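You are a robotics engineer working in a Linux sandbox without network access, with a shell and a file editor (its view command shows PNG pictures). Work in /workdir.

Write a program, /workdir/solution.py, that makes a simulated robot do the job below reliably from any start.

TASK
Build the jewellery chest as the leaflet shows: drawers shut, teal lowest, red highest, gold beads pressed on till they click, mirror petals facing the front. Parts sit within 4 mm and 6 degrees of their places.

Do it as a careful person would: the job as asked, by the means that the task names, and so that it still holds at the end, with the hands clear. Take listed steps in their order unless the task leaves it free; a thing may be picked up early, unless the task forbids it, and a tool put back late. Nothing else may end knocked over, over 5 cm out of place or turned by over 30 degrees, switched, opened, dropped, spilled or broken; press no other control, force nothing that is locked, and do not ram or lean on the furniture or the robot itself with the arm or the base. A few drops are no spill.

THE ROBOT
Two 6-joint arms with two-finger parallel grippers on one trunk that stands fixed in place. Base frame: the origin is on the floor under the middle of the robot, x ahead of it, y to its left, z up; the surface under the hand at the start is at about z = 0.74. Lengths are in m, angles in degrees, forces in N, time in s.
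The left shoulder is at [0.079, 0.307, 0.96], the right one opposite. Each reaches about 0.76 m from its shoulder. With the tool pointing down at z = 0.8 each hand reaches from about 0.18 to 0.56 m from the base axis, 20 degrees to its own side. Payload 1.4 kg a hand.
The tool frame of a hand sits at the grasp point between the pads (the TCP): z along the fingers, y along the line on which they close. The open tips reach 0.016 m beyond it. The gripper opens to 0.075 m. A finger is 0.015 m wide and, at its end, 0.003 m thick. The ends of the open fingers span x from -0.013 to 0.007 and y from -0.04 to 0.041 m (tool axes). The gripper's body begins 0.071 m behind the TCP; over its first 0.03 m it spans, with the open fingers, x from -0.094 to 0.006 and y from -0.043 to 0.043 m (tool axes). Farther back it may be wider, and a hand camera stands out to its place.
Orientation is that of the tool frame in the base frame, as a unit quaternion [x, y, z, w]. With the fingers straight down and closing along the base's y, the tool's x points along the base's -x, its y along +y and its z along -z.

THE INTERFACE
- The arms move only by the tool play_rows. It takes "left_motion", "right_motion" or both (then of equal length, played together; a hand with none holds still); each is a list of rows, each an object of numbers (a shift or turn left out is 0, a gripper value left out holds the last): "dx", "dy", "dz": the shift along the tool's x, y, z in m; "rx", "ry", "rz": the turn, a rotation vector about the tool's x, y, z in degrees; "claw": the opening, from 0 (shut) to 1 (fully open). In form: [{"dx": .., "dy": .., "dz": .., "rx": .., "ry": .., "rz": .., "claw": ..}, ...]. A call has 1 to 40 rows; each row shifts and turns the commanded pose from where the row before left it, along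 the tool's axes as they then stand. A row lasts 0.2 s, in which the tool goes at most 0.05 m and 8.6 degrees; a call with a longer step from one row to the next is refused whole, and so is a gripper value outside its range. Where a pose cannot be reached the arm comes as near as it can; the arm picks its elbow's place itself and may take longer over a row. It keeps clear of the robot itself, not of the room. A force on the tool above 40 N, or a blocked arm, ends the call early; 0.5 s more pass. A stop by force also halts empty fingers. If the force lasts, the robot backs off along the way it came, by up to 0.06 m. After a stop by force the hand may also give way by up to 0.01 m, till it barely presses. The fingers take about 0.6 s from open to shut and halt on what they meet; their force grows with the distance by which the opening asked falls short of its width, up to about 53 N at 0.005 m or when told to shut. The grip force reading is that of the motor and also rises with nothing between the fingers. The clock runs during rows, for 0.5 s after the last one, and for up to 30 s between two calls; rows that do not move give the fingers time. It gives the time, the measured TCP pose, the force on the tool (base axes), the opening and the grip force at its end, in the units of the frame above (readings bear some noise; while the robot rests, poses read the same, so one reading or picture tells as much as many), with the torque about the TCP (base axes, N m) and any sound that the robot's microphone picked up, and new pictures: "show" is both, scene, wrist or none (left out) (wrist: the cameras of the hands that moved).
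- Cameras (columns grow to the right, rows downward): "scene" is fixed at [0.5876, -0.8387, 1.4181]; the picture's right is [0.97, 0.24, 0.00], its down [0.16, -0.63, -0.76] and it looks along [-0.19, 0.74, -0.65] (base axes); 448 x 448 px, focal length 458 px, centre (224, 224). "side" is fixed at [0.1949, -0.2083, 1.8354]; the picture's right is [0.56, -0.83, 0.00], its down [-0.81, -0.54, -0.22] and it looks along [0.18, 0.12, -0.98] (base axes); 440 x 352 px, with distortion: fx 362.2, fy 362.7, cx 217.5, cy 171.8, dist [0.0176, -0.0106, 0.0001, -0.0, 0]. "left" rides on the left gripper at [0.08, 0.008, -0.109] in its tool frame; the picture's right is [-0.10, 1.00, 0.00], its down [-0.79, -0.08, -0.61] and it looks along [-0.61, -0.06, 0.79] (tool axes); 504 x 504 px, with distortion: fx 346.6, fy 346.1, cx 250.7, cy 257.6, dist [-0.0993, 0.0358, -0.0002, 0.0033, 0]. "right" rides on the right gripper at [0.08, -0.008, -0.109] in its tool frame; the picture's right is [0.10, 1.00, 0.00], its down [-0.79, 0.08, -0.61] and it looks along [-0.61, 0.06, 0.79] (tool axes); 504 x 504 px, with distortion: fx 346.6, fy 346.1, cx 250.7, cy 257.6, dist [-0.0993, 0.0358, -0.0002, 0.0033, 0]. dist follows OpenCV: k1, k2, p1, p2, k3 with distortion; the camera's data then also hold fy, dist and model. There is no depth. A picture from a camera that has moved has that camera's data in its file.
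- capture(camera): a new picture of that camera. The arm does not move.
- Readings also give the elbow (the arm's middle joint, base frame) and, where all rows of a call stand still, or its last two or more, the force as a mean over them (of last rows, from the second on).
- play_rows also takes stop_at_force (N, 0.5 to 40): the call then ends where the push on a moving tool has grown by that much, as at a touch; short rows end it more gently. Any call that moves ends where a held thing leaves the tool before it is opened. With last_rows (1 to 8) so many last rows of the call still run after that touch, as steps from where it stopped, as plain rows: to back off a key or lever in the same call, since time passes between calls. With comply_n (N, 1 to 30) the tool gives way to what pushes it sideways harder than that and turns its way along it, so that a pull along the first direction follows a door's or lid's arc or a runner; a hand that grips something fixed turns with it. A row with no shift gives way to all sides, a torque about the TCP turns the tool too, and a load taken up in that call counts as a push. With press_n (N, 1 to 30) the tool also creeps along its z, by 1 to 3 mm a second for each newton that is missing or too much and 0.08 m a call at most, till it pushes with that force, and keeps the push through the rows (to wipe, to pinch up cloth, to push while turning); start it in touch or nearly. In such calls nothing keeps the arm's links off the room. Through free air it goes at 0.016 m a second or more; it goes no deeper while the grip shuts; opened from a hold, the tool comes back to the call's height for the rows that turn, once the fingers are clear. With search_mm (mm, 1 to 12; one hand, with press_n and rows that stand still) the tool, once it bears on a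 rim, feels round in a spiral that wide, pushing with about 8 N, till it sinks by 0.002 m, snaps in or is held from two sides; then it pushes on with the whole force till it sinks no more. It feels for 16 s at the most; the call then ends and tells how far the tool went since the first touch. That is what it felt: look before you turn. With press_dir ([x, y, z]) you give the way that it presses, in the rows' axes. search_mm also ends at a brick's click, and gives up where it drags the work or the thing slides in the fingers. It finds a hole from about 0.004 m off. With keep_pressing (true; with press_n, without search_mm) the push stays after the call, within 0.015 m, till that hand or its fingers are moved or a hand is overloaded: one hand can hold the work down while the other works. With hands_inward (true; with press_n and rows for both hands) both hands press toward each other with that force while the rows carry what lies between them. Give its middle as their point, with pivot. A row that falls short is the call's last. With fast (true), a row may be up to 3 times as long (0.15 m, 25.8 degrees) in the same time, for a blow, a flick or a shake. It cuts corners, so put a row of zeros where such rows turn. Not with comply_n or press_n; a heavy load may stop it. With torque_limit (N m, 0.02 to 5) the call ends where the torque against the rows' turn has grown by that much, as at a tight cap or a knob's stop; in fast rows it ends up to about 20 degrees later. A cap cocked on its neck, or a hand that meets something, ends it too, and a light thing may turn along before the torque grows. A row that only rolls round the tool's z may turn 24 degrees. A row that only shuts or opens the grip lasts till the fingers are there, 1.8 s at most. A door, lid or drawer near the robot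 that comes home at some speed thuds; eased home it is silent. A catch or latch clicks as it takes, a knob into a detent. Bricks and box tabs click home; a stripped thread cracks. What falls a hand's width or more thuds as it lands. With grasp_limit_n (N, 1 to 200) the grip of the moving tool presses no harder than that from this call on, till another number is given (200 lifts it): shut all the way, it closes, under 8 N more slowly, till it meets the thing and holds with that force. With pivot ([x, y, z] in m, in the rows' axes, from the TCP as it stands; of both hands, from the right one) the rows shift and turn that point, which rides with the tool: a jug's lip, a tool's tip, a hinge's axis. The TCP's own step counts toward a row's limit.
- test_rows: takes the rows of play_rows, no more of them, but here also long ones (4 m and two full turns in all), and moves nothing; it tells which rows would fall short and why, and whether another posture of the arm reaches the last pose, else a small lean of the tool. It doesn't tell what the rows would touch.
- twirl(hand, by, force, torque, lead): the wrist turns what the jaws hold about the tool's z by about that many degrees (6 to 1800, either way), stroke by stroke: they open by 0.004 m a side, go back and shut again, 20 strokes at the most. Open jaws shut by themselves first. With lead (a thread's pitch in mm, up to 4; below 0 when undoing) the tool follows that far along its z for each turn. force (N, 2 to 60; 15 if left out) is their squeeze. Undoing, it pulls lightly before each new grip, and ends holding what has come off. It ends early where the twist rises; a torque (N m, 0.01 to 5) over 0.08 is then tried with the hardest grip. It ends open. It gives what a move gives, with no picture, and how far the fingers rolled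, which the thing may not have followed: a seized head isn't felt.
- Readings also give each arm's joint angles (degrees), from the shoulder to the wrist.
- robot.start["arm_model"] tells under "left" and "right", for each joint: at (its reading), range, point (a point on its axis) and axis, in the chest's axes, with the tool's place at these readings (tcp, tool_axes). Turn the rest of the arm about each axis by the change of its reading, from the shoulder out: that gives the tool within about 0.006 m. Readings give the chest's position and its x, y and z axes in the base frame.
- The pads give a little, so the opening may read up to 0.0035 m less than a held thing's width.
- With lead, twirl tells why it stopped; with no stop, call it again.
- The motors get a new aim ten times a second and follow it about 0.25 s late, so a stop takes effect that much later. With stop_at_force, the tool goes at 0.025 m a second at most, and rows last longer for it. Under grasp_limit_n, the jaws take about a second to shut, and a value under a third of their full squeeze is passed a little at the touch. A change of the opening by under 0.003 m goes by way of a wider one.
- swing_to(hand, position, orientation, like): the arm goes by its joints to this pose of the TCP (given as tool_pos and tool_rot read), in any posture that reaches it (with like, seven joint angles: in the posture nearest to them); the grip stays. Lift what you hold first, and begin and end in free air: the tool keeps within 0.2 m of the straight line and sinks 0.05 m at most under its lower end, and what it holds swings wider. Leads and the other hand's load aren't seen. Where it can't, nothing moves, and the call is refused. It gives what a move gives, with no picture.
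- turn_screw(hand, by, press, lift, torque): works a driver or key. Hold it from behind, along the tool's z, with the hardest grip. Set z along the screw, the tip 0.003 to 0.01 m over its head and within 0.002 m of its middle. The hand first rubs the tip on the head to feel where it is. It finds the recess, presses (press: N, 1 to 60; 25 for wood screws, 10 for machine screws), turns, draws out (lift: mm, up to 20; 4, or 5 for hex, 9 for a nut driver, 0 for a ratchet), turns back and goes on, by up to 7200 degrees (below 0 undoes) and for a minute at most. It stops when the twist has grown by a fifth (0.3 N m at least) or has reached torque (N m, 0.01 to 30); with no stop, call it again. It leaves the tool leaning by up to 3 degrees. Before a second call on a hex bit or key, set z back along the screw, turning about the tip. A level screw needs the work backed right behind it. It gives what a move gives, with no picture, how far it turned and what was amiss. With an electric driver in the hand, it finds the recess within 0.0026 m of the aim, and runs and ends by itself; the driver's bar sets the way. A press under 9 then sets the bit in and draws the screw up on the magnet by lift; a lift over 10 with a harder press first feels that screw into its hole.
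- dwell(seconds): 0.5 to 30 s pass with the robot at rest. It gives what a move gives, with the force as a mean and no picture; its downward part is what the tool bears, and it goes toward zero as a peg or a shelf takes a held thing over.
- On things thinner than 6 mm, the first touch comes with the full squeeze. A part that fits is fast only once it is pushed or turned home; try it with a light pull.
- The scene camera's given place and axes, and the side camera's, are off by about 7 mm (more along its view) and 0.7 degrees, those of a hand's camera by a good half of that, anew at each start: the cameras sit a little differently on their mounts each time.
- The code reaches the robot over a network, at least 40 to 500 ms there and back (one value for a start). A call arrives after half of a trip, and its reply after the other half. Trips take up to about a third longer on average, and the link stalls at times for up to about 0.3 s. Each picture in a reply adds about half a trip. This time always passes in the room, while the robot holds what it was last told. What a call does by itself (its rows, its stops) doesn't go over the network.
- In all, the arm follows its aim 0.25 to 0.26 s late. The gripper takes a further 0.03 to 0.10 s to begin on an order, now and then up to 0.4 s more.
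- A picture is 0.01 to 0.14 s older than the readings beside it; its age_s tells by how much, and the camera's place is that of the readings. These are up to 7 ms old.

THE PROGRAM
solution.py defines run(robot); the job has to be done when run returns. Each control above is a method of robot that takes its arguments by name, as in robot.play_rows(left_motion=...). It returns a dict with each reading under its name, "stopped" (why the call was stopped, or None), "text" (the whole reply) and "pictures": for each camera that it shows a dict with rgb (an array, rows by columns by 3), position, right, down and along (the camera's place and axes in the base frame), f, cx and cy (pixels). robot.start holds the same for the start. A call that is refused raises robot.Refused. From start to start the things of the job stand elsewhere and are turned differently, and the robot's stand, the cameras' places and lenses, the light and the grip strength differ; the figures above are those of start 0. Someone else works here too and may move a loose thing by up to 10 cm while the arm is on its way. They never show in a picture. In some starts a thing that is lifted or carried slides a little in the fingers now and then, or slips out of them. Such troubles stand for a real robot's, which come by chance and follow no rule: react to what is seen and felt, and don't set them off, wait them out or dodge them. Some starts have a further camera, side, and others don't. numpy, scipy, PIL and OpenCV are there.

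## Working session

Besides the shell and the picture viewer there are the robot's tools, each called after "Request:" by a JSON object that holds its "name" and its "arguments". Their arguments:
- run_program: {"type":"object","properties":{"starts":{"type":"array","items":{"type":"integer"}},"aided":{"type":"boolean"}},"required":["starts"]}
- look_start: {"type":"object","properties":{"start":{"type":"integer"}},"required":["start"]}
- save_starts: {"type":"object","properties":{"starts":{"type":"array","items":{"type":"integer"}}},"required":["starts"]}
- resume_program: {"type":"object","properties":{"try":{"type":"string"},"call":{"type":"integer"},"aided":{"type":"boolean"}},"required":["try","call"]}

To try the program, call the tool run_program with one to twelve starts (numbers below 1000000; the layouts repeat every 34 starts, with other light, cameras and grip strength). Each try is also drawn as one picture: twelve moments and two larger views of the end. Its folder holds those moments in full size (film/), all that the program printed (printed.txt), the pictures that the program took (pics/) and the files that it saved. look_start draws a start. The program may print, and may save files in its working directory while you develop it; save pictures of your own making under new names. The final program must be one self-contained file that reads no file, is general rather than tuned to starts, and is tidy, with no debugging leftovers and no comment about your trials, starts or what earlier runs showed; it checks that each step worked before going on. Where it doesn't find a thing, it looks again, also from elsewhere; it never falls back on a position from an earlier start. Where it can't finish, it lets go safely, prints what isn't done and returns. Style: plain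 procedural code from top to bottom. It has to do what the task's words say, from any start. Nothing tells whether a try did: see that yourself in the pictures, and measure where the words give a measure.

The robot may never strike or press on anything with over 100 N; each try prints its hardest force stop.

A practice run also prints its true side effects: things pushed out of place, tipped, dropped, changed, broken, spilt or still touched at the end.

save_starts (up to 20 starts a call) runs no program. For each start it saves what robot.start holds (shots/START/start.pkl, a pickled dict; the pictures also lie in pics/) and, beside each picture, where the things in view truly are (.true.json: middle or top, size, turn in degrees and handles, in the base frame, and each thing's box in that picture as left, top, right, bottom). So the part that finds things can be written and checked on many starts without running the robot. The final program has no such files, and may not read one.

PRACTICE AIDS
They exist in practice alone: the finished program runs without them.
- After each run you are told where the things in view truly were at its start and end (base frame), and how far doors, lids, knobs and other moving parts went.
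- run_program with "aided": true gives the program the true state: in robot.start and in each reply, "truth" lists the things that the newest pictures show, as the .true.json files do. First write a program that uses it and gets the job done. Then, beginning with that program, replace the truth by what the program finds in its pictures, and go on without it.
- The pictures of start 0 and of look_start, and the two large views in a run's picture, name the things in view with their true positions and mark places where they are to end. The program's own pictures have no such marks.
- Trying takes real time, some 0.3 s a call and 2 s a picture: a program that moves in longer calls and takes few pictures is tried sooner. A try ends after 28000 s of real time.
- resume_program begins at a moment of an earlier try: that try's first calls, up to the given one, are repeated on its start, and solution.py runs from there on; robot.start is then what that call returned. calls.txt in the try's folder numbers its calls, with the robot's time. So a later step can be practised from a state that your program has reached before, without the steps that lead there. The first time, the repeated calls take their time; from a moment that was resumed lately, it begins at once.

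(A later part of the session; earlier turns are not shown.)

```bash
cd /workdir && cat src/m_run.py && cat tmp/devlog.py
```

```text
# ---------------------------------------------------------------- the leaflet's steps

TRIES = 5


def new_job(goal, way, entry, mouth, on, **more):
    """The part enters the mouth along the way, and is home at the goal after `entry` mm.

    It is aimed at the parts that it goes `on`, which may stand off by their `play`, and checked `against` some.
    It waits `aside` of its way, is guided from the `throat` on, pushed with a lead of `most` mm, and let go up to
    `short` of home.  `push` is the spot on it, and the gap between the fingers, for pressing it home, which `tips` the chest
    unless that is held down."""
    return {"goal": goal, "way": way, "entry": entry, "mouth": np.array(mouth, float), "on": on, "against": on,
            "play": (1, 1, 0.3, 0.2, 0.2, 1), "aside": np.zeros(3), "lift": 0, "throat": 4.5, "most": 10, "short": 0,
            "push": None, "snaps": False, "tips": False, **more}


def leaflet():
    walls = ["plinth", "first side panel", "second side panel", "back panel"]
    jobs = {"first side panel": new_job(part_pose((1.5, 44, 22)), -Z, 15, (1.5, 44, 22), walls[:1]),
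            "second side panel": new_job(part_pose((1.5, -44, 22), 180), -Z, 15, (1.5, -44, 22), walls[:2]),
            "back panel": new_job(part_pose((37, 0, 22), -90), -Z, 15, (37, 0, 22), walls[:3], aside=16 * X),
            "top": new_job(part_pose((2.5, 0, 130.5)), -Z, 7, (2.5, 0, 137.5), walls, push=((-8, 0, 11), 0))}
    for k, (colour, short) in enumerate((("teal", 35), ("purple", 35), ("red", 15))):
        jobs[colour + " drawer"] = new_job(part_pose((-36.5, 0, 22 + 36 * k)), X, 66.5, (-36.5, 0, 38 + 36 * k), walls + ["top"],
                                           aside=(8 * X + 10 * Z) * (k < 2), short=short, push=((-5, 0, 16.5), 18), throat=10.5, lift=0.7)
    for k, (name, colour) in enumerate((("first", "teal"), ("second", "purple"), ("third", "red"))):
        jobs[name + " bead"] = new_job(pose((-49, 0, 38.5 + 36 * k), turn(-90 * Y)), X, 9.5, (-51, 0, 38.5 + 36 * k), [colour + " drawer"],
                                       against=walls + ["top"], play=(1.5, 1.2, 0.6, 0.5, 0.5, 1), most=22, push=((0, 0, 7.5), 0),
                                       throat=5.7, snaps=True, tips=k > 0)
    for name, y in (("first short petal", -36.5), ("second short petal", 36.5), ("tall petal", 0)):
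        jobs[name] = new_job(part_pose((20.5, y, 152.5), -90), -Z, 10.5, (20.5, y, 152.5), ["top"])
    return jobs


def seat(world, name, job, goal):
    """Checks that a part that was let go is home, and presses it on where it isn't."""
    for count, allowed in enumerate((1.5 if job["push"] else 3.2, 2, 3.2, 3.2)):
        short = inspect(world, name, job, goal)
        if short is not None and short < allowed and (world["snapped"] or not job["snaps"] or allowed > 3):
            world["parts"][name]["pose"] = goal
            return True
        if short is None or count == 3 or not (job["push"] and press(world, name, job)):
            break
    world["parts"][name]["sure"] = False
    return False


def mount(world, name, job):
    """Brings one part to its place, beginning anew from where it is after each mishap."""
    part, world["snapped"] = world["parts"][name], False
    for count in range(3 * TRIES):
        if (count >= TRIES and not part["fallen"]) or not (still_held(world, name) or part["sure"] or find(world, name)):
            return False
        steps = plan(world, name, job)
        if steps is None:
            if not drag(world, name, job):
                return False
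            continue
        part["tried"] += steps
        if (part["holder"] or pick(world, name, steps[0])) and all(hand_over(world, name, step) for step in steps[1:]):
            if "put" not in steps[-1]:
                set_down(world, name, job)
                continue
            goal = pose(job["goal"][:3, 3], steps[-1]["put"][:3, :3])
            if put(world, name, job, goal) and seat(world, name, job, goal):
                return True
            if job["snaps"] and still_held(world, name):
                # A bead that was pressed in vain may have turned in the fingers, which does not show there.
                set_down(world, name, job)
    return False


def run(robot):
    world, jobs = new_world(robot), leaflet()
    if survey(world):
        for name in [*STREWN, *jobs]:
            if not world["parts"][name]["sure"]:
                find(world, name)
        for name in list(jobs):
            if not mount(world, name, jobs[name]):
                break
            del jobs[name]
    for hand in HANDS:
        for name in held_by(world, hand):
            set_down(world, name)
        park(world, hand)
    print("Not done: " + ", ".join(jobs) if jobs else "The chest is built.")
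import pickle, traceback, time, base64, zlib
np.set_printoptions(suppress=True,precision=2,linewidth=200)
VIEWS=[]; DEPTH=[0]; W=[None]
LOG=open('log.txt','w')
def P(*a): print(' '*DEPTH[0]+'%.0f'%(W[0]['reply']['t'] if W[0] else 0),*a,file=LOG,flush=True)
def said(world):
    r=world['reply']; return [l for l in r['text'].split('\n') if l and not l.startswith(('left_','right_','t:','chest','left joints','right joints','truth'))]
def show_truth(world,*keys):
    for t in world['reply'].get('truth',[]):
        if any(k in t['name'] for k in keys): print('   truth',t['name'],t['centre'],t['size'],t['yaw'],t['tilt'],t['foot_top_z'])
def brief(x):
    if isinstance(x,np.ndarray) and x.shape==(4,4): return 'T'+brief(np.r_[x[:3,3],turn_of(x)])
    if isinstance(x,np.ndarray) and x.shape==(6,6): return 'sd'+brief(np.sqrt(np.abs(np.diag(x))))
    if isinstance(x,np.ndarray): return str(x.round(1).tolist()).replace(', ',' ').replace('-0.0','0').replace('.0','') if x.size<8 else 'arr'
    if isinstance(x,(float,np.floating)): return '%.2f'%x
    if isinstance(x,(str,int,bool,np.bool_)) or x is None: return str(x)
    if isinstance(x,tuple): return '('+','.join(map(brief,x))+')'
    return '.'
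def traced(name,enter=True):
    f=globals()[name]
    def g(*a,**k):
        if enter: P('>',name,*[brief(x) for x in a if brief(x)!='.'])
        DEPTH[0]+=1; t=time.process_time()
        try: r=f(*a,**k)
        finally: DEPTH[0]-=1
        t=time.process_time()-t
        if not enter or r is False: P('<',name,*([] if enter else [x for x in a if isinstance(x,str)]),brief(r),'cpu %.1f'%t if t>3 else '')
        return r
    globals()[name]=g
_look=look
def look(world,hand,*a,**k):
    v=_look(world,hand,*a,**k); arm=world['arms'][hand]
    VIEWS.append({**{k:v[k] for k in('rgb','pose','lens','dist','camera','placed','doubt','hand')},'ground':world.get(hand+' ground'),'state':state_of(world),'t':world['reply']['t'],'truth':world['reply'].get('truth')})
    VIEWS[-1]['hand']=[T for _,T in v['hand']]; v['no']=len(VIEWS)-1
    P(f'look#{len(VIEWS)-1}',hand[0],'' if v['placed'] else 'UNPLACED',brief(v.get('miss')))
    return v
_fit=fit_bodies
def fit_bodies(sights,bodies,doubt):
    r=_fit(sights,bodies,doubt); kind=lambda sh:([k for k,s in SHAPES.items() if s is sh]+['peg' if sh is PEG else '?'])[0]
    P('fit',*[v.get('no') for v,_ in sights],kind(bodies[0][0]),brief(difference(r[0],bodies[0][1])),'%.2f'%r[1])
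    for view,_ in sights:
        if 'no' in view: VIEWS[view['no']].setdefault('fits',[]).append((view['pose'],[(kind(sh),r[0]@inverse(bodies[0][1])@T) for sh,T in bodies]))
    return r
_note=note
def note(world,reply):
    W[0]=world; r=_note(world,reply); s=[l for l in said(world) if not l.startswith(('Moved','ok','done'))]
    if reply.get('stopped') or any(k in reply.get('text','') for k in ('click','thud','short by','sound','heard','left the')): P('!!',reply.get('stopped'),s,*([brief(a['q']) for a in world['arms'].values()] if 'short by' in reply['text'] else []))
    return r
_stroke=stroke
def stroke(world,hand,T,way,back,beyond=0.0):
    r=_stroke(world,hand,T,way,back,beyond); n,job=CUR; Tn=tool_at(world['arms'][hand])
    tip=apply(Tn@inverse(T),job['mouth'])-job['mouth'] if beyond else None
    P('stroke',hand[0],brief(difference(Tn,T)),'' if r else 'FAILED',*(['tip',brief(tip)] if beyond else [])); return r
_claw=set_claw
def set_claw(world,hand,gap):
    _claw(world,hand,gap); P('claw',hand,brief(float(gap)),'->',brief(world['arms'][hand]['gap']))
_plan=plan
def plan(world,name,*a):
    t=time.process_time(); st=_plan(world,name,*a)
    if world is W[0]: P('plan',name,'%.1fs'%(time.process_time()-t),st and [(s['hand'],*s['grasp'][:3,3].round().astype(int).tolist(),*s['grasp'][:3,2].round(1).tolist(),int(s['width'])) for s in st],'' if not st or 'put' in st[-1] else 'LAY')
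    return st
_shove=shove
def shove(world,hand,way,distance,most):
    global play
    old=play; arm=world['arms'][hand]; T0=tool_at(arm)
    def play(w,h,aims,*a,**k):
        r=old(w,h,aims,*a,**k); P('  push',brief(difference(tool_at(arm),T0)),'lead',brief(difference(tool_at(arm,arm['aim']-arm['bias']),tool_at(arm))),'F',w['reply'][h+'_contact_force']); return r
    P('shove',brief(float(distance)))
    try: return _shove(world,hand,way,distance,most)
    finally: play=old
def state_of(world):
    return pickle.loads(pickle.dumps({**{k:v for k,v in world.items() if k not in('robot','reply','parts') and 'grasps' not in k},'parts':{n:{k:v for k,v in p.items() if k!='shape'} for n,p in world['parts'].items()}}))
_peck=peck
def peck(world,name,job,*a):
    r=_peck(world,name,job,*a); P('pecked',brief(difference(pose_of(world,name),a[0]))); return r
def restore(robot,state):
    w={'chance':np.random.default_rng(0),**state,'robot':robot}; w['parts']={n:dict(p,shape=SHAPES[p['kind']]) for n,p in state['parts'].items()}; note(w,robot.start); return w
for _n in ('find','pick','hand_over','put','take_aim','peck','grip','let_go','press','seat','rub','drive','set_down','steady','drag','study_bead'): traced(_n)
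for _n in ('travel',): 
    _tr=travel
    def travel(*a,**k):
        r=_tr(*a,**k)
        if not r: P('travel FAILED',a[1])
        return r
_insp=inspect
def inspect(world,name,job,goal):
    r=_insp(world,name,job,goal); P('inspect',brief(r),brief(difference(world['parts'][name]['pose'],goal))); return r
CHECK={}; CUR=[None,None]
_mount=mount
def mount(world,name,job):
    CHECK[name]=(world['reply']['t'],state_of(world)); P('=====',name)
    CUR[:]=name,job
    if name==globals().get('STOP'): return False
    r=_mount(world,name,job)
    if not r and ('bead' in name or 'petal' in name):
        print('Not done:',name)
        if world['parts'][name]['holder']: set_down(world,name)
        return True
    return r
_run=run
def run(robot):
    try:
        if 'RESUME' in globals():
            first,state=pickle.loads(zlib.decompress(base64.b64decode(RESUME))); world=restore(robot,state)
            jobs=leaflet(); names=list(jobs)
            if state.get('resync'):
                for h in HANDS: resync(world,h)
            for name in names[names.index(first):]:
                if not mount(world,name,jobs[name]): print('Not done:',name); break
            for hand in HANDS: park(world,hand)
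        else: _run(robot)
    except Exception: print(traceback.format_exc()[-450:])
    pickle.dump(VIEWS,open('views.pkl','wb')); pickle.dump(CHECK,open('check.pkl','wb'))
```

```bash
cd /workdir && cat src/k_plan.py && cat src/b_arm.py
```

```text
# ---------------------------------------------------------------- choosing grasps

BACK_OFF = pose(-Z * 45)
HOVER = 22
# Depth and cost of the pinches, straight or aslant, that take a plate which lies flat.
FLAT = ((15.2, 60), (16.7, 75))
# The hand as a few balls, (x, z, radius) in the tool frame, for a first guess at whether two hands fit.
HAND_BALLS = np.array([(0, 9, 8), (-6, -5, 14), (-15, -25, 23), (-28, -48, 34), (-66, -68, 40), (-20, -72, 40),
                       (-44, -125, 42), (-44, -185, 48), (45, -118, 16), (90, -115, 24)], float)


def pinches_of(kind):
    """Places to pinch a part: point, closing axis, width, the spot (x, z) of the pads that meets the point, cost."""
    if kind in ("side", "back"):
        spots = [(0, 95, 0), (-24, 95, 0.5), (24, 95, 0.5), (-24, 52, 0.5), (24, 52, 0.5), (-24, 14, 1), (24, 14, 1), (0, 12, 1)]
        return ([((x, 0, z), Y, 5, (0.5, 0), cost) for x, z, cost in spots] + [((0, 0, 112), X, 29, (x, 8), 25) for x in (4.5, 5.5, 6.5)]
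                + [((0, 0, -7), X, 29, (1.5, 11), 60)] + [((0, 0, -7), X, 29, (x, depth), cost) for x in (1.5, -2.8) for depth, cost in FLAT])
    if kind == "top":
        rim = [(-35, -30), (-35, 0), (-35, 30), (-20, -43), (-20, 43)]
        return ([((18, y, 17), X, 18, (0.5, depth), abs(y) / 40) for y in (-30, 0, 30) for depth in (11, 13)]
                + [((x, y, 5.5), Z, 11, (0.5, 2), 1 + abs(y) / 40) for x, y in rim])
    if kind == "bead":
        return [((0, 0, 0), Y, 17.5, (x, 12.3), abs(x - 0.5) / 3) for x in (-2.2, 0.5, 3.3)]
    if kind in ("tall", "short"):
        height = SHAPES[kind]["high"][2]
        spots = [(0, 0, 1.5), (0, 0.45, 0), (0, 0.7, 0.5), (0, 0.82, 1.5), (-0.15, 0.5, 1), (0.15, 0.5, 1)]
        return ([((x * height, 0, z * height), Y, 5.5, (0.5, 7), cost) for x, z, cost in spots]
                + [((0, 0, z * height), X, width * height, (0.5, depth), cost)
                   for z, width, depth, cost in [(0.29, 0.617, 8, 5), (0.52, 0.585, 8, 6)] + [(0.29, 0.617, *each) for each in FLAT]])
    peg = [((-10, 0, 16.5), turn(roll * X) @ Y, 6, (x, 11.5), abs(roll) / 30) for roll in (-60, -30, 0, 30, 60) for x in (-4.5, 5.5)]
    return peg + [((x, side * 38.5, z), Y, 3, (0.5, 10), 4) for side in (-1, 1) for x, z in ((18, 24), (21, 29))]


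def grasps_for(world, part):
    """Tool poses on a part, with their widths and costs: its pinches at every angle that it leaves free.

    Beads and drawers are taken from above, unless they have fallen."""
    kind = part["kind"]
    small = kind in ("bead", "teal", "purple", "red")
    key = "grasps", kind, small and not part["fallen"]
    if key not in world:
        grasps = []
        for point, axis, width, (x, z), cost in pinches_of(kind):
            for y in (axis, -axis):
                for along in turn(np.arange(0, 360, 7.5 if small else 15)[:, None] * axis) @ (Y if axis[0] else X):
                    G = pose(point, np.c_[cross(y, along), y, along]) @ pose((-x, 0, -z))
                    hands = hand_bodies(G, width + 5) + [finger for shift in (2.5 * (width < 4) * X, -12 * Z)
                                                         for finger in hand_bodies(G @ pose(shift), width + 26)[1:3]]
                    if (along[2] < -0.35 or not key[2]) and distance_to(SHAPES[kind], skin_of(hands)).min() > 0.8:
                        grasps.append((G, width, cost))
        world[key] = [np.array(column, float) for column in zip(*grasps)]
    return world[key]


def spins_of(kind):
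    """The turns that leave a part as it is."""
    return pose(R=turn(np.arange(0, 360, {"bead": 15, "back": 180}.get(kind, 360))[:, None] * Z))


def posture_cost(arm, q):
    margin = joint_margin(arm, q).min(0)
    return np.where(margin > 1.5, np.maximum(14 - margin, 0) / 4, np.inf)


def crowding(spare):
    """The cost of having so little room."""
    return np.where(spare > 1.5, np.maximum(7 - spare, 0) ** 2 / 2, np.inf)


def opening_at(arm, q, width, bodies):
    """How wide the fingers are best opened around a part of this width in these postures, and the room left then."""
    spare = [room(arm, q, width + extra, bodies).min() for extra in (22, 14, 8)]
    best = np.argmax(np.minimum(spare, (6, 4.5, 3)) + (0.2, 0.1, 0))
    return width + (22, 14, 8)[best], spare[best]


def meeting(world, name, giver, held, taken, widths):
    """Joint angles for the giver at which the part can change from the one grasp to the other."""
    one, two, chance, count = world["arms"][giver], world["arms"][OTHER[giver]], world["chance"], 1500
    R = hand_turns(chance, (-30, 110) if giver == "right" else (-110, 30), (0, 110), (-115, 115), count)
    giving = pose(between_arms(world) + chance.uniform((230, -90, -70), (390, 90, 60), (count, 3)), R)
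    taking = giving @ inverse(held) @ taken
    q, p = (joints_to(arm, np.stack([T, T @ BACK_OFF])) for arm, T in ((one, giving), (two, taking)))
    cost = posture_cost(one, q) + posture_cost(two, p) + length(q[0] - one["q"]) / 100 + np.abs(p[0, :, 5]) / 100
    cost += np.maximum(np.abs(p[1, :, 0]) - 60, 0) / 10 + np.maximum(-190 - giving[:, 0, 3], 0) / 30
    cost[joint_margin(two, p).min(0) < 8] = np.inf
    bodies, load = obstacles(world, [name]), [(world["parts"][name]["shape"], inverse(held))]
    for i in [i for i in np.argsort(cost)[:25] if cost[i] < 6]:
        if min(room(two, p[:, i], widths[1] + 26, arm_bodies(one, q[0, i], widths[0])).min(),
               room(one, q[:, i], widths[0] + 22, arm_bodies(two, p[0, i], widths[1])).min()) < 7:
            return None
        if min(leeway(two, p[:, i], one, q[0, i]).min(), room(one, q[:, i], widths[0] + 22, bodies, load).min() - 15,
               room(two, p[:, i], widths[1] + 26, bodies).min() - 15) > 10:
            return q[0, i]
    return None


def cheapest_chain(starts, swaps, ends):
    """The (hand, grasp) steps, with up to three changes of hand, that cost least in all."""
    best = np.inf, None
    for hand in HANDS:
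        value, came = starts[hand], []
        for _ in range(4):
            total = value + ends[hand]
            if total.min() < best[0]:
                chain = [(hand, total.argmin())]
                for origin in came[::-1]:
                    chain.insert(0, (OTHER[chain[0][0]], origin[chain[0][1]]))
                best = total.min(), chain
            through = value[:, None] + swaps[hand]
            value, came, hand = through.min(0), came + [through.argmin(0)], OTHER[hand]
    return best[1]


def plan(world, name, job):
    """How the part gets from where it is to the goal: a list of steps, each with a hand and its grasp.

    The first step has the part's pose to pick it at, later ones a meeting, the last one the goal as turned.
    Where there is no way to the goal, the last step lacks it, and the part is only to be laid down better."""
    part, arms, way = world["parts"][name], world["arms"], job["way"]
    goal = shifted(job["goal"], -job["short"] * way)
    (grasps, widths, costs), spins, bodies = grasps_for(world, part), spins_of(part["kind"]), obstacles(world, [name])
    if part["holder"]:
        grasps = np.concatenate([grasps, inverse(part["pose"])[None]])
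        widths, costs = np.r_[widths, arms[part["holder"]]["gap"]], np.r_[costs, 0]
    poses = {"pick": pose_of(world, name) @ spins, "put": goal @ spins}
    lever = length(cross(grasps[:, :3, 3] - centre_of(part["shape"]), way @ goal[:3, :3]))
    joints, cost, guessed, costs = {}, {}, {}, {hand: costs / 2 for hand in HANDS}
    for step in part["tried"]:
        costs[step["hand"]] += 2 * np.exp(-length(difference(grasps, step["grasp"]) / np.repeat((12, 25), 3)) ** 2)
    miss = (job["goal"] - poses["pick"][0])[:3, 3]
    out = (miss @ way - job["entry"] - 12) * way if length(cross(miss, way)) < 12 and miss @ way < job["entry"] + 5 else 32 * Z
    outside = (job["short"] - job["entry"]) * way
    for end, clear in (("pick", [out]), ("put", [outside - 14 * way, outside + job["aside"] - (HOVER + 3) * way])):
        T = poses[end][:, None] @ grasps
        outline = np.array([np.vstack([apply(P, shape["corners"]) for shape, P in hand_bodies(np.eye(4), width + 8)]) for width in widths])
        guessed[end] = crowding(clearance(apply(T, outline), bodies, 8).min(-1))
        for hand in HANDS:
            joints[end, hand] = joints_to(arms[hand], np.stack([T @ BACK_OFF, T] + [shifted(T, shift) for shift in clear]))
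            cost[end, hand] = guessed[end] + posture_cost(arms[hand], joints[end, hand]) + costs[hand]
            cost[end, hand] += (1 + T[..., 2, 2]) / 2 + (lever / 20 if end == "put" else 0)
            if end == "pick" and part["holder"]:
                cost[end, hand] = np.where((np.arange(len(grasps)) == len(grasps) - 1) & (hand == part["holder"]), 0, np.inf)[None]
    balls = apply(grasps, HAND_BALLS[:, :2] @ [X, Z]).astype(np.float32)
    apart = np.min([length(balls[:, None, k] - balls[None, :, m]) - HAND_BALLS[k, 2] - HAND_BALLS[m, 2]
                    for k in range(len(HAND_BALLS)) for m in range(len(HAND_BALLS))], 0)
    swaps = {hand: np.where(apart > 6, 4 + np.maximum(30 - apart, 0) / 10 + costs[OTHER[hand]], np.inf) for hand in HANDS}
    checked, laying = {}, 200 + 25 * grasps[:, 2, 2]
    for count in range(750):
        ends = {hand: np.minimum(cost["put", hand].min(0) + np.where(count < 600, 0, np.inf), laying) for hand in HANDS}
        chain = cheapest_chain({hand: cost["pick", hand].min(0) for hand in HANDS}, swaps, ends)
        if chain is None:
            break
        steps = [{"hand": hand, "grasp": grasps[i], "width": widths[i], "out": out} for hand, i in chain]
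        for end, k in (("put", -1), ("pick", 0))[:1 if part["holder"] else 2]:
            hand, i = chain[k]
            spin = cost[end, hand][:, i].argmin()
            if end == "put" and ends[hand][i] == laying[i]:
                continue
            if (end, hand, spin, i) not in checked:
                q = joints[end, hand][:, spin, i]
                opening, spare = opening_at(arms[hand], q[:2], widths[i], bodies)
                spare = min(spare, room(arms[hand], q[1:], widths[i], bodies).min())
                cost[end, hand][spin, i] += max(crowding(spare) - guessed[end][spin, i], 0) + (widths[i] + 22 - opening) / 7
                checked[end, hand, spin, i] = True
                break
            steps[k][end] = poses[end][spin]
        else:
            for step, (hand, i), (_, j) in zip(steps[1:], chain, chain[1:]):
                if (hand, i, j) not in checked:
                    checked[hand, i, j] = meeting(world, name, hand, grasps[i], grasps[j], widths[[i, j]])
                step["meeting"] = checked[hand, i, j]
                if step["meeting"] is None:
                    swaps[hand][i, j] = np.inf
                    break
            else:
                return steps
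    return None


# ---------------------------------------------------------------- the arms and their errors

# Joint angles count from the posture with the upper arm upright and the forearm and the fingers
# pointing ahead.  LINKS leads from each joint to the next in that posture, and last to the TCP.
AXES = np.array([Z, Y, Y, Y, Z, X])
LINKS = np.array([[20, 0, 0], [0, 0, 264], [245, 0, 60], [74, 0, 0], [0, 0, 0], [166.3, 0, -44]])
TOOL = turn(Y * 90)
# The elbow is kept well bent: nearly straight, it is not where its reading says.
LIMITS = np.array([[-140, 140], [-88, 118], [-54, 85], [-88, 88], [-88, 88], [-118, 118]])
STRAIGHT_ELBOW = -76.2

# What is learnt about an arm from its camera's pictures, with its spread before the first one:
# joint offsets, sag per N m, place and tilt of the arm's base, and the camera's seat on the hand.
OFFSET, SAG, BASE, SEAT = slice(0, 6), slice(6, 12), slice(12, 18), slice(18, 24)
USUAL_ERROR = np.r_[np.zeros(6), 0, 0.04, 0.08, 0.3, 1.0, 0, np.zeros(12)]
ERROR_SPREAD = np.r_[0.7, 0.8, 0.8, 3.5, 2, 3, 0.001, 0.04, 0.06, 0.3, 0.5, 0.001,
                     80, 100, 8, 0.5, 1.0, 1.5, 4, 4, 4, 0.4, 0.4, 0.4]


def new_arm(start, hand):
    chest = pose(1000 * np.array(start["chest position"]), np.array(start["chest axes"], float).T)
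    foot = apply(chest, 1000 * np.array(start["arm_model"][hand]["point"][0]) * [1, 1, 0])
    reading = read_pose(start, hand)
    return {"name": hand, "foot": pose(foot, turn(turn_of(chest))), "board": np.eye(4),
            "camera": inverse(reading) @ given_pose(start["pictures"][hand]),
            "error": USUAL_ERROR.copy(), "usual": USUAL_ERROR.copy(), "doubt": np.diag(ERROR_SPREAD ** 2),
            "spread": ERROR_SPREAD.copy(), "sightings": []}


def read_pose(reply, hand):
    return pose(1000 * np.array(reply[hand + "_tool_pos"]), Rotation.from_quat(reply[hand + "_tool_rot"]).as_matrix())


def given_pose(picture):
    axes = np.array([picture["right"], picture["down"], picture["along"]], float).T
    return pose(1000 * np.array(picture["position"], float), turn(turn_of(axes)))


def forward(base, q):
    """Tool pose at joint angles q, and the pose of each link with its origin in its joint."""
    turns, T, links = pose(R=turn(np.asarray(q)[..., None] * AXES)), base, []
    for i in range(6):
        links.append(T @ turns[..., i, :, :])
        T = links[-1] @ pose(LINKS[i])
    return T @ pose(R=TOOL), np.stack(links, -3)


def joints_for(base, T):
    """Joint angles for a tool pose.  Beyond reach the elbow's angle goes on past straight."""
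    T = inverse(base) @ T @ pose(R=TOOL.T) @ pose(-LINKS[5])
    x, y, z = np.moveaxis(T[..., :3, 3], -1, 0)
    swivel = np.degrees(np.arctan2(y, x))
    R = turn(-swivel[..., None] * Z) @ T[..., :3, :3]
    dip, side = np.arctan2(-R[..., 2, 0], R[..., 0, 0]), np.arcsin(np.clip(R[..., 1, 0], -1, 1))
    roll = np.arctan2(-R[..., 1, 2], R[..., 1, 1])
    out, up = np.hypot(x, y) - LINKS[0, 0] - LINKS[3, 0] * np.cos(dip), z + LINKS[3, 0] * np.sin(dip)
    upper, fore = length(LINKS[1]), length(LINKS[2])
    cosine = (out ** 2 + up ** 2 - upper ** 2 - fore ** 2) / (2 * upper * fore)
    bend = np.arccos(np.clip(cosine, -1, 1))
    shoulder = np.degrees(np.arctan2(out, up) - np.arctan2(fore * np.sin(bend), upper + fore * np.cos(bend)))
    elbow = np.degrees(bend) + STRAIGHT_ELBOW
    return np.stack([swivel, shoulder, elbow - 100 * np.maximum(cosine - 1, 0), np.degrees(dip) - shoulder - elbow,
                     np.degrees(side), np.degrees(roll)], -1)


def reach_of(q):
    """How far the wrist is from the first joint's axis.  Near that axis the arm moves erratically."""
    dips = np.radians(np.cumsum(q[..., 1:4], -1))
    return LINKS[0, 0] + np.cos(dips) @ LINKS[1:4, 0] + np.sin(dips) @ LINKS[1:4, 2]


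def gravity_torques(q):
    tool, links = forward(np.eye(4), q)
    points, axes = links[..., :3, 3], (links[..., :3, :3] @ AXES[..., None])[..., 0]
    shares = np.array([[0, .5, .5, 0, 0, 0], [0, 0, .5, .5, 0, 0], [0, 0, 0, .3, .7, 0], [0, 0, 0, 0, 0, 1]])
    centres = np.concatenate([shares @ points, apply(tool, [[-40, 0, -90]])], -2)
    borne = np.triu(np.ones((6, 5)), -1) * 9.81 * np.array([1.3, 1.0, 0.4, 0.4, 0.6])
    return (axes * cross(borne @ centres - borne.sum(1)[:, None] * points, -Z)).sum(-1) / 1000


def true_base(arm):
    return inverse(arm["board"]) @ nudged(arm["foot"], arm["error"][BASE])


def bend_of(arm, q):
    """How far the joints truly are from their readings."""
    return arm["error"][OFFSET] + arm["error"][SAG] * gravity_torques(q)


def camera_seat(arm):
    return nudged(np.eye(4), arm["error"][SEAT]) @ arm["camera"]


def twists(points, axes, at):
    """Shift of the point `at` and turn, per degree about each of the axes (as columns)."""
    return np.vstack([np.radians(cross(axes, at - points)).T, axes.T])


def true_camera(arm, q):
    """The camera's pose in the work frame at joint angles as read, and its slopes by the errors."""
    base = true_base(arm)
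    tool, links = forward(base, q + bend_of(arm, q))
    camera = tool @ camera_seat(arm)
    by_joint = twists(links[:, :3, 3], (links[:, :3, :3] @ AXES[..., None])[..., 0], camera[:3, 3])
    outer = inverse(arm["board"])[:3, :3]
    by_base, by_seat = (np.hstack([np.vstack([R, 0 * R]), twists(T[None, :3, 3], R.T, camera[:3, 3])])
                        for T, R in ((base, outer), (tool, tool[:3, :3])))
    return camera, np.hstack([by_joint, by_joint * gravity_torques(q), by_base, by_seat])


def learn_errors(arm):
    """Fits the arm's errors to all sightings: camera poses found on the board, with their weights."""
    for _ in range(4):
        H = np.diag(arm["spread"] ** -2.0)
        g = H @ (arm["usual"] - arm["error"])
        for q, seen, weight in arm["sightings"]:
            camera, A = true_camera(arm, q)
            miss = difference(seen, camera)
            trust = 1 / (1 + miss @ weight @ miss / 30) if len(arm["sightings"]) > 4 else 1
            H, g = H + trust * A.T @ weight @ A, g + trust * A.T @ weight @ miss
        step = np.linalg.solve(H, g)
        arm["error"] = arm["error"] + step
        if np.abs(step).max() < 0.2:
            break
    arm["doubt"] = np.linalg.inv(H)
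```

```bash
cd /workdir && cat src/a_geom.py src/e_parts.py && cat sm lg && cat tmp/beadstat.py && cat tmp/blind.py && cat tmp/x40.py
```

```text
import numpy as np
import cv2
from scipy import ndimage
from scipy.spatial import ConvexHull
from scipy.spatial.transform import Rotation

# Lengths are in mm, angles in degrees, poses are 4 x 4 matrices.  The work frame is that of the
# project board: the origin lies on its surface under the middle of the plinth's jig, x points
# away from the robot and z up.

HANDS = ("left", "right")
OTHER = {"left": "right", "right": "left"}
X, Y, Z = np.eye(3)


# ---------------------------------------------------------------- poses (single or stacked)

def turn(vector):
    """Rotation matrix of a rotation vector."""
    vector = np.array(vector, float)
    return Rotation.from_rotvec(vector.reshape(-1, 3), degrees=True).as_matrix().reshape(vector.shape + (3,))


def turn_of(R):
    """Rotation vector of a rotation matrix."""
    return Rotation.from_matrix(R[..., :3, :3].reshape(-1, 3, 3)).as_rotvec(degrees=True).reshape(R.shape[:-2] + (3,))


def pose(position=(0, 0, 0), R=np.eye(3)):
    position = np.asarray(position, float)
    T = np.zeros(np.broadcast_shapes(position.shape[:-1], R.shape[:-2]) + (4, 4))
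    T[..., :3, :3], T[..., :3, 3], T[..., 3, 3] = R, position, 1
    return T


def inverse(T):
    return np.linalg.inv(T)


def apply(T, points):
    points = np.asarray(points, float)
    return points @ T[..., :3, :3].swapaxes(-1, -2) + (T[..., :3, 3] if T.ndim == 2 else T[..., None, :3, 3])


def shifted(T, shift):
    return pose(T[..., :3, 3] + shift, T[..., :3, :3])


def nudged(T, step):
    """T shifted by step[:3] and turned about its own origin by step[3:], in the outer axes."""
    step = np.asarray(step, float)
    return pose(T[..., :3, 3] + step[..., :3], turn(step[..., 3:]) @ T[..., :3, :3])


def difference(A, B):
    """The step that nudges B to A."""
    return np.concatenate([A[..., :3, 3] - B[..., :3, 3],
                           turn_of(A[..., :3, :3] @ B[..., :3, :3].swapaxes(-1, -2))], -1)


def length(vector):
    return np.linalg.norm(vector, axis=-1)


def unit(vector):
    return vector / length(vector)[..., None]


def cross(a, b):
    """Cross product along the last axis; much quicker than numpy's for small arrays."""
    return a[..., [1, 2, 0]] * b[..., [2, 0, 1]] - a[..., [2, 0, 1]] * b[..., [1, 2, 0]]


def hand_turn(yaw, pitch, roll=0.0):
    """Fingers down and rolled about themselves, pitched away from the robot, then turned about the vertical."""
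    yaw, pitch, roll = (np.asarray(angle)[..., None] for angle in (yaw, pitch, roll))
    return turn(Z * yaw) @ turn(-Y * pitch) @ np.diag([-1.0, 1, -1]) @ turn(Z * roll)


def hand_turns(chance, yaw, pitch, roll, count):
    """Random turns of a hand within these ranges."""
    return hand_turn(*(chance.uniform(*span, count) for span in (yaw, pitch, roll)))


def part_pose(position, yaw=0.0):
    return pose(position, turn(Z * yaw))


# ---------------------------------------------------------------- the kit and the hands

def jig_shape():
    arms = (((53, 64), (41, 70)), ((35, 53), (59, 70)))
    return new_shape([("card", box(a * np.array(x), b * np.array(y), (0, 10))) for x, y in arms for a in (-1, 1) for b in (-1, 1)]
                     + [("card", box((2, 52), (122, 264), (0, 17))), ("card", box((-129, -97), (122, 264), (0, 13)))])


def plinth_shape():
    slots = [((-13.5, 16.5), (41.35, 46.65)), ((-13.5, 16.5), (-46.65, -41.35)), ((34.35, 39.65), (-15, 15))]
    return new_shape([("marble", box((-52, 52), (-58, 58), (0, 22)))], [("slot", box(x, y, (21.95, 22.05))) for x, y in slots])


def tab(half, root, tip):
    """A tab that tapers on all sides towards its tip."""
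    return "card", np.vstack([box((-half, half), (-2.4, 2.4), (root, tip + 3 * np.sign(root - tip))),
                              box((1.7 - half, half - 1.7), (-0.5, 0.5), (tip,))])


def panel_shape(half, runners):
    pieces = [("faced", box((-half, half), (-2.5, 2.5), (0, 108.5))), tab(14.5, 0, -15), tab(14.5, 108.5, 115.5)]
    return new_shape(pieces + [("card", box((-31, 31), (-9.5, -2.5), (z - 4, z))) for z in runners])


def top_shape():
    return new_shape([("marble", box((-47, 47), (-55, 55), (0, 11))), ("gold", box((9, 27), (-50, 50), (11, 22)))],
                     [("slot", box((15.25, 20.75), (y - 6.5, y + 6.5), (21.95, 22.05))) for y in (-36.5, 0, 36.5)])


def peg_piece(sides):
    return "card", apply(pose((-5, 0, 16.5), turn(-Y * 90)), lathed([(3, 0), (3.15, 7.1), (2, 8.6)], sides))


def drawer_shape(colour):
    sides = [np.array([[x, side * y, z] for x, y in ((0, 37), (0, 40), (63, 40), (66.5, 37.5), (66.5, 37)) for z in (0.5, 30.5)])
             for side in (-1, 1)]
    return new_shape([(colour, box((-5, 0), (-45, 45), (0, 33))), ("card", box((63.5, 66.5), (-37, 37), (0.5, 30.5))),
                      ("card", box((0, 63.5), (-37, 37), (0.5, 3.5))), peg_piece(8)] + [("card", side) for side in sides])


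def petal_shape(scale):
    outline = scale * np.array([(10, 0), (15, 2.5), (18.5, 6.5), (20.5, 12.5), (21.3, 20), (20.5, 31.5), (18, 41.5),
                                (13.5, 51.5), (7, 61.5), (0.3, 69)])
    return new_shape([("mirror", plate(outline, (-3, 2.5))), tab(6, 0, -10.5)])


def finger_pieces(side, gap=0):
    """From sections of (height, far side, thickness); the side towards the camera is straight."""
    sections = [np.array([[x, side * (y + gap / 2), z] for x in (far, 6.3) for y in (0, thick)])
                for z, far, thick in ((16, -5, 1.6), (-3, -20, 5), (-23, -36, 11), (-42, -58, 20), (-60, -88, 23))]
    return [("hand", np.vstack(pair)) for pair in zip(sections[:-1], sections[1:])]


SHAPES = {
    "jig": jig_shape(), "plinth": plinth_shape(), "side": panel_shape(38, (36, 72)), "back": panel_shape(40.5, ()),
    "top": top_shape(), "teal": drawer_shape("teal"), "purple": drawer_shape("purple"), "red": drawer_shape("red"),
    "bead": new_shape([("gold", lathed([(7.6, -7.5), (8.85, -6), (8.85, 3.3), (5.8, 7.5)]))],
                      [("slot", lathed([(3.2, -7.55), (3.2, -7.45)]))], step=1.2),
    "tall": petal_shape(1.0), "short": petal_shape(0.66),
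}
PEG = new_shape([peg_piece(12)], step=1)
FINGERS = {side: new_shape(finger_pieces(side), step=3.5) for side in (-1, 1)}
PALM = new_shape([("hand", box((-94, 8), (-44, 44), (-82, -60))), ("hand", box((-78, -10), (-33, 33), (-200, -82)))], step=7)
MOUNT = new_shape([("hand", box((-10, 76), (-13, 13), (-124, -112))), ("hand", box((76, 104), (-20, 20), (-130, -101)))], step=6)

FOREARM = new_shape([("hand", np.vstack([box((-35, 30), (-36, 36), (-35, 75)), box((215, 280), (-36, 36), (25, 95))]))], step=9)
WRIST = new_shape([("hand", box((0, 108), (-36, 36), (-35, 92)))], step=8)
TRUNK = new_shape([("hand", box((-200, 100), (-425, 425), (-175, -100))), ("hand", box((-200, 0), (-130, 130), (-300, 800)))]
                  + [("hand", box((-90, 90), (y - 90, y + 90), (-100, 30))) for y in (-300, 300)], step=100)
TABLE = new_shape([("card", box((-230, 500), (-700, 700), (-60, 0))),
                   ("card", np.vstack([box((122, 390), (-340, 340), (0,)), box((240, 330), (-340, 340), (262,))]))], step=100)

# Where the kit is laid out: kind, place and turn.  Each part is looked for before it is touched.
LAYOUT = {
    "jig": ("jig", (0, 0, 0), 0), "plinth": ("plinth", (0, 0, 0), 0),
    "first side panel": ("side", (27, 135, 17.5), 0), "second side panel": ("side", (27, 193, 17.5), 0),
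    "back panel": ("back", (27, 251, 17.5), 0),
    "tall petal": ("tall", (-113, 135, 13), 0), "first short petal": ("short", (-113, 193, 13), 0),
    "second short petal": ("short", (-113, 251, 13), 0),
    "teal drawer": ("teal", (-128, -165, 0), 0), "purple drawer": ("purple", (2, -165, 0), 0), "red drawer": ("red", (2, -295, 0), 0),
}
# The parts that lie about freely, and where the search for them begins.
STREWN = {"top": ("top", (-30, 380, 0), 0), "first bead": ("bead", (-108, -265, 7.5), 0),
          "second bead": ("bead", (-108, -315, 7.5), 0), "third bead": ("bead", (-108, -365, 7.5), 0)}
#!/bin/bash
# sm RUN : per-job times and mishaps
for d in /workdir/runs/$1*; do echo "## $(basename $d)"; python3 - $d <<'PY'
import sys,re
L=open(sys.argv[1]+'/log.txt').read().split('\n'); out=[]; cur=None
for l in L:
    p=l.split()
    if len(p)<2: continue
    if p[1]=='=====':
        cur=[' '.join(p[2:])[:9].replace(' ','_'),int(p[0]),{}]; out.append(cur)
    elif cur:
        k=None
        if p[1]=='<': k='!'+p[2]
        elif p[1]=='travel': k='!travel'
        elif p[1]=='>' and p[2] in('take_aim','rub','press','find','set_down','hand_over','steady'): k=p[2][:4]
        elif p[1]=='stroke' and 'tip' in l: k='pk'
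        elif p[1]=='!!': k='snap' if 'snap' in l else 'SHORT' if 'short by' in l else 'THUD' if 'thud' in l else 'STOP'
        if k: cur[2][k]=cur[2].get(k,0)+1
    t=p[0]
for c,n in zip(out,out[1:]+[[0,int(t)]]):
    d={k:v for k,v in c[2].items() if not(k in('take','pk','snap') and v==1)}
    print(' %s:%d%s'%(c[0],n[1]-c[1],'('+' '.join(k+(str(v) if v>1 else '') for k,v in d.items())+')' if d else ''),end='')
print()
PY
done
#!/bin/bash
# lg RUN [from-pattern] : compact log (free strokes hidden)
f=$(ls /workdir/runs/$1*/log.txt | head -1)
awk -v p="${2:-.}" '$0~p{on=1} on' $f | grep -v 'stroke . \[[^t]*$' | grep -v '> grip\|> let_go' | cut -c1-${W:-130} | head -${3:-70}
import sys,glob,re
for d in sorted(sum([glob.glob(f'runs/{r}*') for r in sys.argv[1:]],[])):
    on=False; out=''
    for l in open(d+'/log.txt'):
        p=l.split()
        if len(p)<2: continue
        if p[1]=='=====':
            on='bead' in l
            if on: out+='\n  '+p[2][:3]+':'
        elif on:
            if '> take_aim' in l: out+=' |A'
            elif p[1]=='fit' and p[3] in('teal','purple','red'): out+=' d(%s)'%' '.join(l.split('[')[1].split()[:3])
            elif p[1]=='fit' and p[3]=='peg': out+=' p(%s %s)'%(' '.join(l.split('[')[1].split()[1:3]),p[-1])
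            elif p[1]=='fit' and p[3]=='bead' and '|A' in out.split('\n')[-1] and 'SNAP' not in out.split('\n')[-1]: out+=' b(%s)'%' '.join(l.split('[')[1].split()[:3])
            elif '> steady' in l: out+=' S'
            elif 'tip' in l and p[1]=='stroke': out+=' t%s'%l.split('tip [')[1].split()[0]
            elif '> rub' in l: out+='r'
            elif '> drive' in l: out+=' D'
            elif 'snap' in l: out+=' SNAP'
            elif '> press' in l: out+=' PRESS'
    print(d[5:],out)
"blind kinematic run: python blind.py start... [-v] [-f job]"
exec(open('/workdir/dev.py').read())
import time
FRICTION[:]=0
args=sys.argv[1:]; VERB='-v' in args
FROM=args[args.index('-f')+1] if '-f' in args else None
PATH=[]; ROWS=[0]; EXPECT=[0]; NOTES=[]; LOOKS=[0]
def play(world,hand,aims,claw=None,**o):
    a=world['arms'][hand]
    for n in held_by(world,hand) if len(aims)>7 and world.get('real') else []: PATH.append((n,apply(tool_at(a,np.array(aims)-a['bias'])@world['parts'][n]['pose'],[centre_of(world['parts'][n]['shape'])])[:,0]))
    a['aim']=np.array(aims[-1]); a['q']=a['aim']-a['bias']; ROWS[0]+=len(aims)+3
    if claw is not None: a['gap']=max(claw,EXPECT[0]) if claw==0 else claw
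    return True
def resync(w,h): pass
def look(world,hand): LOOKS[0]+=1; return {'placed':True,'camera':hand,'hand':[],'pose':true_camera(world['arms'][hand],world['arms'][hand]['q'])[0]}
def refit(world,view,name,doubt,T=None,**k): return (world['parts'][name]['pose'] if T is None else T),0.9,1.0
def sight_peg(*a): pass
def see_held(*a,**k): return np.True_
def anchor(*a): return np.bool_(np.random.rand()<0.7)
def shove(world,hand,way,distance,most):
    a=world['arms'][hand]; held=held_by(world,hand)
    d=min(distance,(JOB['goal']-pose_of(world,held[0]))[:3,3]@way) if held else distance-3
    world['snapped']|=bool(held) and JOB['snaps']
    play(world,hand,[joints_to(a,shifted(tool_at(a),d*way))+a['bias']]); return d
_grip=grip
def grip(world,name,step,opening):
    EXPECT[0]=step['width']-.5
    try: return _grip(world,name,step,opening)
    finally: EXPECT[0]=0
CPU={}
def wrap(n,bad=lambda r:r is None or r is False):
    f=globals()[n]
    def g(*a,**k):
        t=time.process_time(); r=f(*a,**k); CPU[n]=CPU.get(n,0)+time.process_time()-t
        if n!='set_down' and bad(r) and a[0].get('real') and (n!='plan' or 'fall' not in sys.argv[0]): NOTES.append(n+' FAILED')
        if n=='drag' and r: NOTES.append('DRAG')
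        if n=='plan' and r and a[0].get('real'): NOTES.append(' '.join('%s%s'%(s['hand'][0],s['grasp'][:3,3].round().astype(int).tolist()) for s in r).replace(', ',' ')+' %.0fs'%(time.process_time()-t))
        return r
    globals()[n]=g
for n in ('travel','viewpoint','look_aslant','plan','press','pick','hand_over','put','seat','arrive','steady','drag','set_down'): wrap(n)
def blind_world(s,seed=0):
    class R: start=load(s)
    w=new_world(R); org=origin(s); rng=np.random.default_rng(s+seed); w['reply']={'text':''}; w['real']=True
    for a in w['arms'].values(): a['board']=pose(org); a['stray']=False; a['error'][OFFSET]=rng.normal(size=6)*ERROR_SPREAD[OFFSET]
    beads=[n for n in STREWN if 'bead' in n]; tb=[]
    for t in truth(s):
        c=np.array(t['centre'])*1000-org
        if 'chest top' in t['name']: w['parts']['top']['pose']=part_pose(c*(1,1,0),t['yaw']+90)
        if 'bead' in t['name']: tb.append(c)
    for n,c in zip(beads,sorted(tb,key=lambda c:-c[1])): w['parts'][n]['pose']=part_pose((c[0],c[1],7.5))
    for p in w['parts'].values(): p['known']=p['sure']=True
    return w,org
TRIES=1; cache={}
if __name__=='__main__':
  for s in [int(a) for a in args if a.isdigit()]:
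    w,org=blind_world(s); w.update(cache); CPU.clear(); ROWS[0]=LOOKS[0]=0; out=[]; on=FROM is None
    for h in HANDS: park(w,h)
    for name,JOB in leaflet().items():
        on=on or name.startswith(FROM); NOTES.clear()
        ok=mount(w,name,JOB) if on else True
        if VERB and on or not ok or any('FAILED' in n for n in NOTES): out.append('   %-18s %s %s'%(name,'ok' if ok else 'NOT DONE',' | '.join(NOTES)))
        w['parts'][name].update(pose=JOB['goal'],holder=None)
        if not ok:
            for h in HANDS: a=w['arms'][h]; a['q']=a['aim']=np.array([20 if h=='left' else -20,-15,0,75,0,0.])
    print(s,org.round(),between_arms(w).round(),'robot %.0fs looks %d cpu'%(ROWS[0]*.2,LOOKS[0]),{k:int(CPU[k]) for k in ('travel','viewpoint','plan','steady')}); print('\n'.join(out),flush=True)
    pickle.dump(PATH,open(f'/workdir/tmp/path{s}.pkl','wb')); PATH.clear()
    cache={k:v for k,v in w.items() if 'grasps' in k}
def run(robot):
    world=new_world(robot); out=open('x.txt','w')
    for h in HANDS: resync(world,h); park(world,h)
    arm=world['arms']['right']; hand='right'
    def tip(T): return apply(tool_at(arm),12*Z)-apply(T,12*Z)
    def lead_of(T,way): 
        a,b=joints_to(arm,shifted(T,np.outer([-8,0],way))); return FRICTION*np.where(b-a>-0.02,1,-1)
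    for q,way,up in (([49,41,23,-24,-43,29],X,130),([46,20,67,-53,-46,15],X,110),([64,47,33,-82,-63,3],X,90),([34,26,62,-55,-28,18],X,130),([40,20,20,30,-20,10],-Z,60),([45,25,35,-30,-40,30],-Z,40)):
        T=shifted(tool_at(arm,np.array(q,float)),up*Z); T[2,3]=max(T[2,3],190)
        print('posture',joints_to(arm,T).round(),travel(world,hand,joints_to(arm,shifted(T,-22*way)),0),file=out)
        arrive(world,hand,shifted(T,-22*way),way,6,3); lead=lead_of(T,way)
        for rep in range(3):
            for mode in 'ABC':
                arrive(world,hand,shifted(T,-6*way),way,8,1.2); res=[tip(T)]
                if mode=='A':
                    start,end=joints_to(arm,shifted(T,np.outer([-6,9.2],way)))
                    drawn=paced(arm,np.array([arm['aim'],start+arm['bias']-1.8*lead]),14)
                    forth=np.linspace(start,end,4)+arm['bias']+lead
                    play(world,hand,np.vstack([drawn,drawn[-1]])); res.append(tip(T))
                    play(world,hand,forth[:2]); res.append(tip(T))
                if mode=='B':
                    for xs in ([-4,-2,0],[2]):
                        play(world,hand,joints_to(arm,shifted(T,np.outer(xs,way)))+arm['bias']+lead); res.append(tip(T))
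                if mode=='C':
                    c=np.zeros(3)
                    for x in (-4,-2,0,2):
                        play(world,hand,[joints_to(arm,shifted(T,x*way+c))+arm['bias']+lead]); res.append(tip(T)); c-=0.8*(tip(T)-x*way)
                print(mode,*[brief(r) for r in res],file=out,flush=True)
```

```bash
cd /workdir && cat > tmp/t76.py <<'E'
import glob,sys
for d in sorted(sum([glob.glob(f'runs/{r}*') for r in sys.argv[1:]],[])):
    try: L=open(d+'/log.txt').read().split('\n')
    except: continue
    out=[]; job=''
    for i,l in enumerate(L):
        if '=====' in l: job=l.split()[2][:3]
        if '!!' in l and 'snap' in l:
            nx=L[i+1]
            if 'push' in nx:
                pv=L[i-1]
                f=lambda s:'%s/%s'%(s.split('lead [')[1].split()[0],s.split('F [')[1].split(',')[0]) if 'push' in s else '-'
                out.append('%s:%s>%s'%(job,f(pv),f(nx)))
            else: out.append(job+':'+('peck' if 'tip' in nx else 'rub' if 'rub' in L[i-1] else '?'))
    print(d[5:],*out)
E
python tmp/t76.py 03 040
```

```text
030_start34
030_start36
030_start41
030_start42
031_start35
031_start36
031_start38 fir:peck fir:peck fir:rub fir:rub sec:->5/-3.4 thi:->0.5/-4.1
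031_start41
033_start69
033_start70
033_start72
033_start75
034_start69
034_start70 fir:->4.6/-3.3 sec:->4.5/-2.2 thi:rub
034_start72 fir:rub sec:->4.7/-4.1
034_start75
035_start103
035_start109 fir:3.5/-3.4>5/-2.8 sec:->6.2/-4.2 thi:5.1/-3.8>8.5/-9.1
035_start40 fir:->4.2/-5.8 sec:->7.2/-0.9 thi:-3/-0.6>-1.5/-3.4
035_start44 fir:->4.8/-2.9 sec:->4.4/-3.6 thi:->5.3/-1.5
036_start106 fir:->4.6/-2.3 fir:1.5/-1.4>4.2/-4.3 thi:->4.3/-4.3
036_start114
036_start119
036_start129 fir:->5.2/-2.6 thi:->2.1/-0.4
037_start140 fir:peck sec:peck thi:2.1/-3.1>4.4/-6.1
037_start148 fir:5/-4.0>7.8/-4.3 thi:4.1/-0.4>5.5/-1.8
037_start153 fir:4.9/-4.5>8.4/-6.4 sec:->6.4/-1.5 thi:->4.4/-0.9
037_start163 fir:5.3/-3.8>8.2/-4.8 sec:? thi:->4.9/-1.4
038_start0
038_start1
038_start2
038_start3
039_start174 fir:peck sec:->5.5/-5.3 thi:->3.9/-2.7
039_start182 fir:peck sec:->5.8/-2.5 thi:->5.4/-3.5
039_start187 fir:->4.5/-5.1 sec:peck thi:->5.1/-0.8
039_start197 fir:4.5/-2.2>8.4/-6.3 sec:peck thi:peck
040_start204 fir:->4.5/-7.2 sec:peck thi:->5.2/-4.9
040_start210 fir:rub sec:->4/-4.5 thi:peck
040_start214 fir:3.4/-2.9>5.1/-1.8 sec:peck thi:->5.4/-2.7
040_start228 fir:5.7/-1.9>6.9/-2.3 sec:5.2/-2.1>8.6/-4.2 thi:2.7/-1.2>5.3/-1.5
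```

```bash
cd /workdir && cat dev.py | head -60; cat tmp/t73.py | head -30; ls runs | tail -12
```

```text
import sys,glob; sys.path.insert(0,'/workdir')
from tools import *
for _f in sorted(glob.glob('/workdir/src/*.py')): exec(compile(open(_f).read(),_f,'exec'),globals())
np.set_printoptions(suppress=True,precision=2,linewidth=200)
def rect(view,origin,u,v,nu,nv,res=.25,tick=10):
    "image with rows along -v, columns along u; nu=(min,max)"
    U,V=np.meshgrid(np.arange(nu[0],nu[1],res),np.arange(nv[1],nv[0],-res))
    P=np.array(origin,float)+U[...,None]*np.array(u)+V[...,None]*np.array(v)
    q=pixels_of(view,P).astype(np.float32)
    im=cv2.remap(view['rgb'],q[...,0],q[...,1],cv2.INTER_CUBIC)
    im=(255*(im/255.)**.75).astype(np.uint8)
    for a in range(int(np.ceil(nu[0]/tick))*tick,int(nu[1]),tick):
        c=int(round((a-nu[0])/res)); cv2.putText(im,str(a),(c-8,12),0,.35,(255,0,0))
        for b in range(int(np.ceil(nv[0]/tick))*tick,int(nv[1]),tick):
            r=int(round((nv[1]-b)/res)); cv2.drawMarker(im,(c,r),(255,0,0),cv2.MARKER_CROSS,4)
    for b in range(int(np.ceil(nv[0]/tick))*tick,int(nv[1]),tick): cv2.putText(im,str(b),(0,int(round((nv[1]-b)/res))+4),0,.35,(255,0,0))
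    return im
def views(run):
    V=pickle.load(open(glob.glob(f'/workdir/runs/{run}*/views.pkl')[0],'rb'))
    for v in V: v['log']=np.log(cv2.GaussianBlur(v['rgb'].astype(np.float32),(0,0),.7)+12)
    return V
def overlay(view,bodies,screens=(),k=2,crop=None,colour=(255,0,0),gamma=.7):
    im=up((255*(view['rgb']/255.)**gamma).astype(np.uint8),k)
    for i,(sh,T) in enumerate(bodies):
        px=edge_evidence(view,sh,T,T[:3,3],list(screens)+list(bodies[:i])+list(bodies[i+1:]),np.zeros(1))[3]
        for p in (px+.5)*k-.5: cv2.circle(im,(int(p[0]*8),int(p[1]*8)),6,colour,-1,cv2.LINE_AA,3)
    return im if crop is None else im[crop[1]*k:crop[3]*k,crop[0]*k:crop[2]*k]

def revive(v):
    "world and view of a saved look"
    st=pickle.loads(pickle.dumps(v['state'])); w=dict(st); w['parts']={n:dict(p,shape=SHAPES[p['kind']]) for n,p in st['parts'].items()}
    v=dict(v); a=w['arms'][v['camera']]; v['hand']=hand_bodies(tool_at(a),a['gap'])[:3]; add_tones(w,v,v['ground']); return w,v
def shown(v,k=1,crop=None,model=False):
    "saved view with its fits drawn"
    w,v=revive(v); im=up((255*(v['rgb']/255.)**.7).astype(np.uint8),k)
    F=[(v['pose'],[(p['kind'],pose_of(w,n)) for n,p in w['parts'].items() if p['known']])] if model else v.get('fits',[])
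    for (T,bodies),col in zip(F,[(255,0,0),(0,255,0),(0,80,255),(255,255,0)]*3):
        u=dict(v,pose=T); B=[(SHAPES[n],P) for n,P in bodies]
        for i,(sh,P) in enumerate(B):
            px=edge_evidence(u,sh,P,P[:3,3],B[:i]+B[i+1:]+v['hand'],np.zeros(1))[3]
            for p in (px+.5)*k-.5: cv2.circle(im,(int(p[0]*8),int(p[1]*8)),5,col,-1,cv2.LINE_AA,3)
    return im if crop is None else im[int(crop[1]*k):int(crop[3]*k),int(crop[0]*k):int(crop[2]*k)]
SHAPES['peg']=PEG
exec(open('/workdir/dev.py').read())
B=[]
for r in sys.argv[1:]:
    V=views(r)
    for k,v in enumerate(V):
        if any(p['holder'] and p['kind']=='bead' for p in v['state']['parts'].values()):
            v['name']=r[-3:]+'#%d'%k; v.pop('log'); B.append(v)
pickle.dump(B,open('tmp/beads.pkl','wb'))
print([v['name']+v['camera'][0] for v in B])
038_start2
038_start3
039_start174
039_start182
039_start187
039_start197
040_start204
040_start210
040_start214
040_start228
041_start17
041_start18
```

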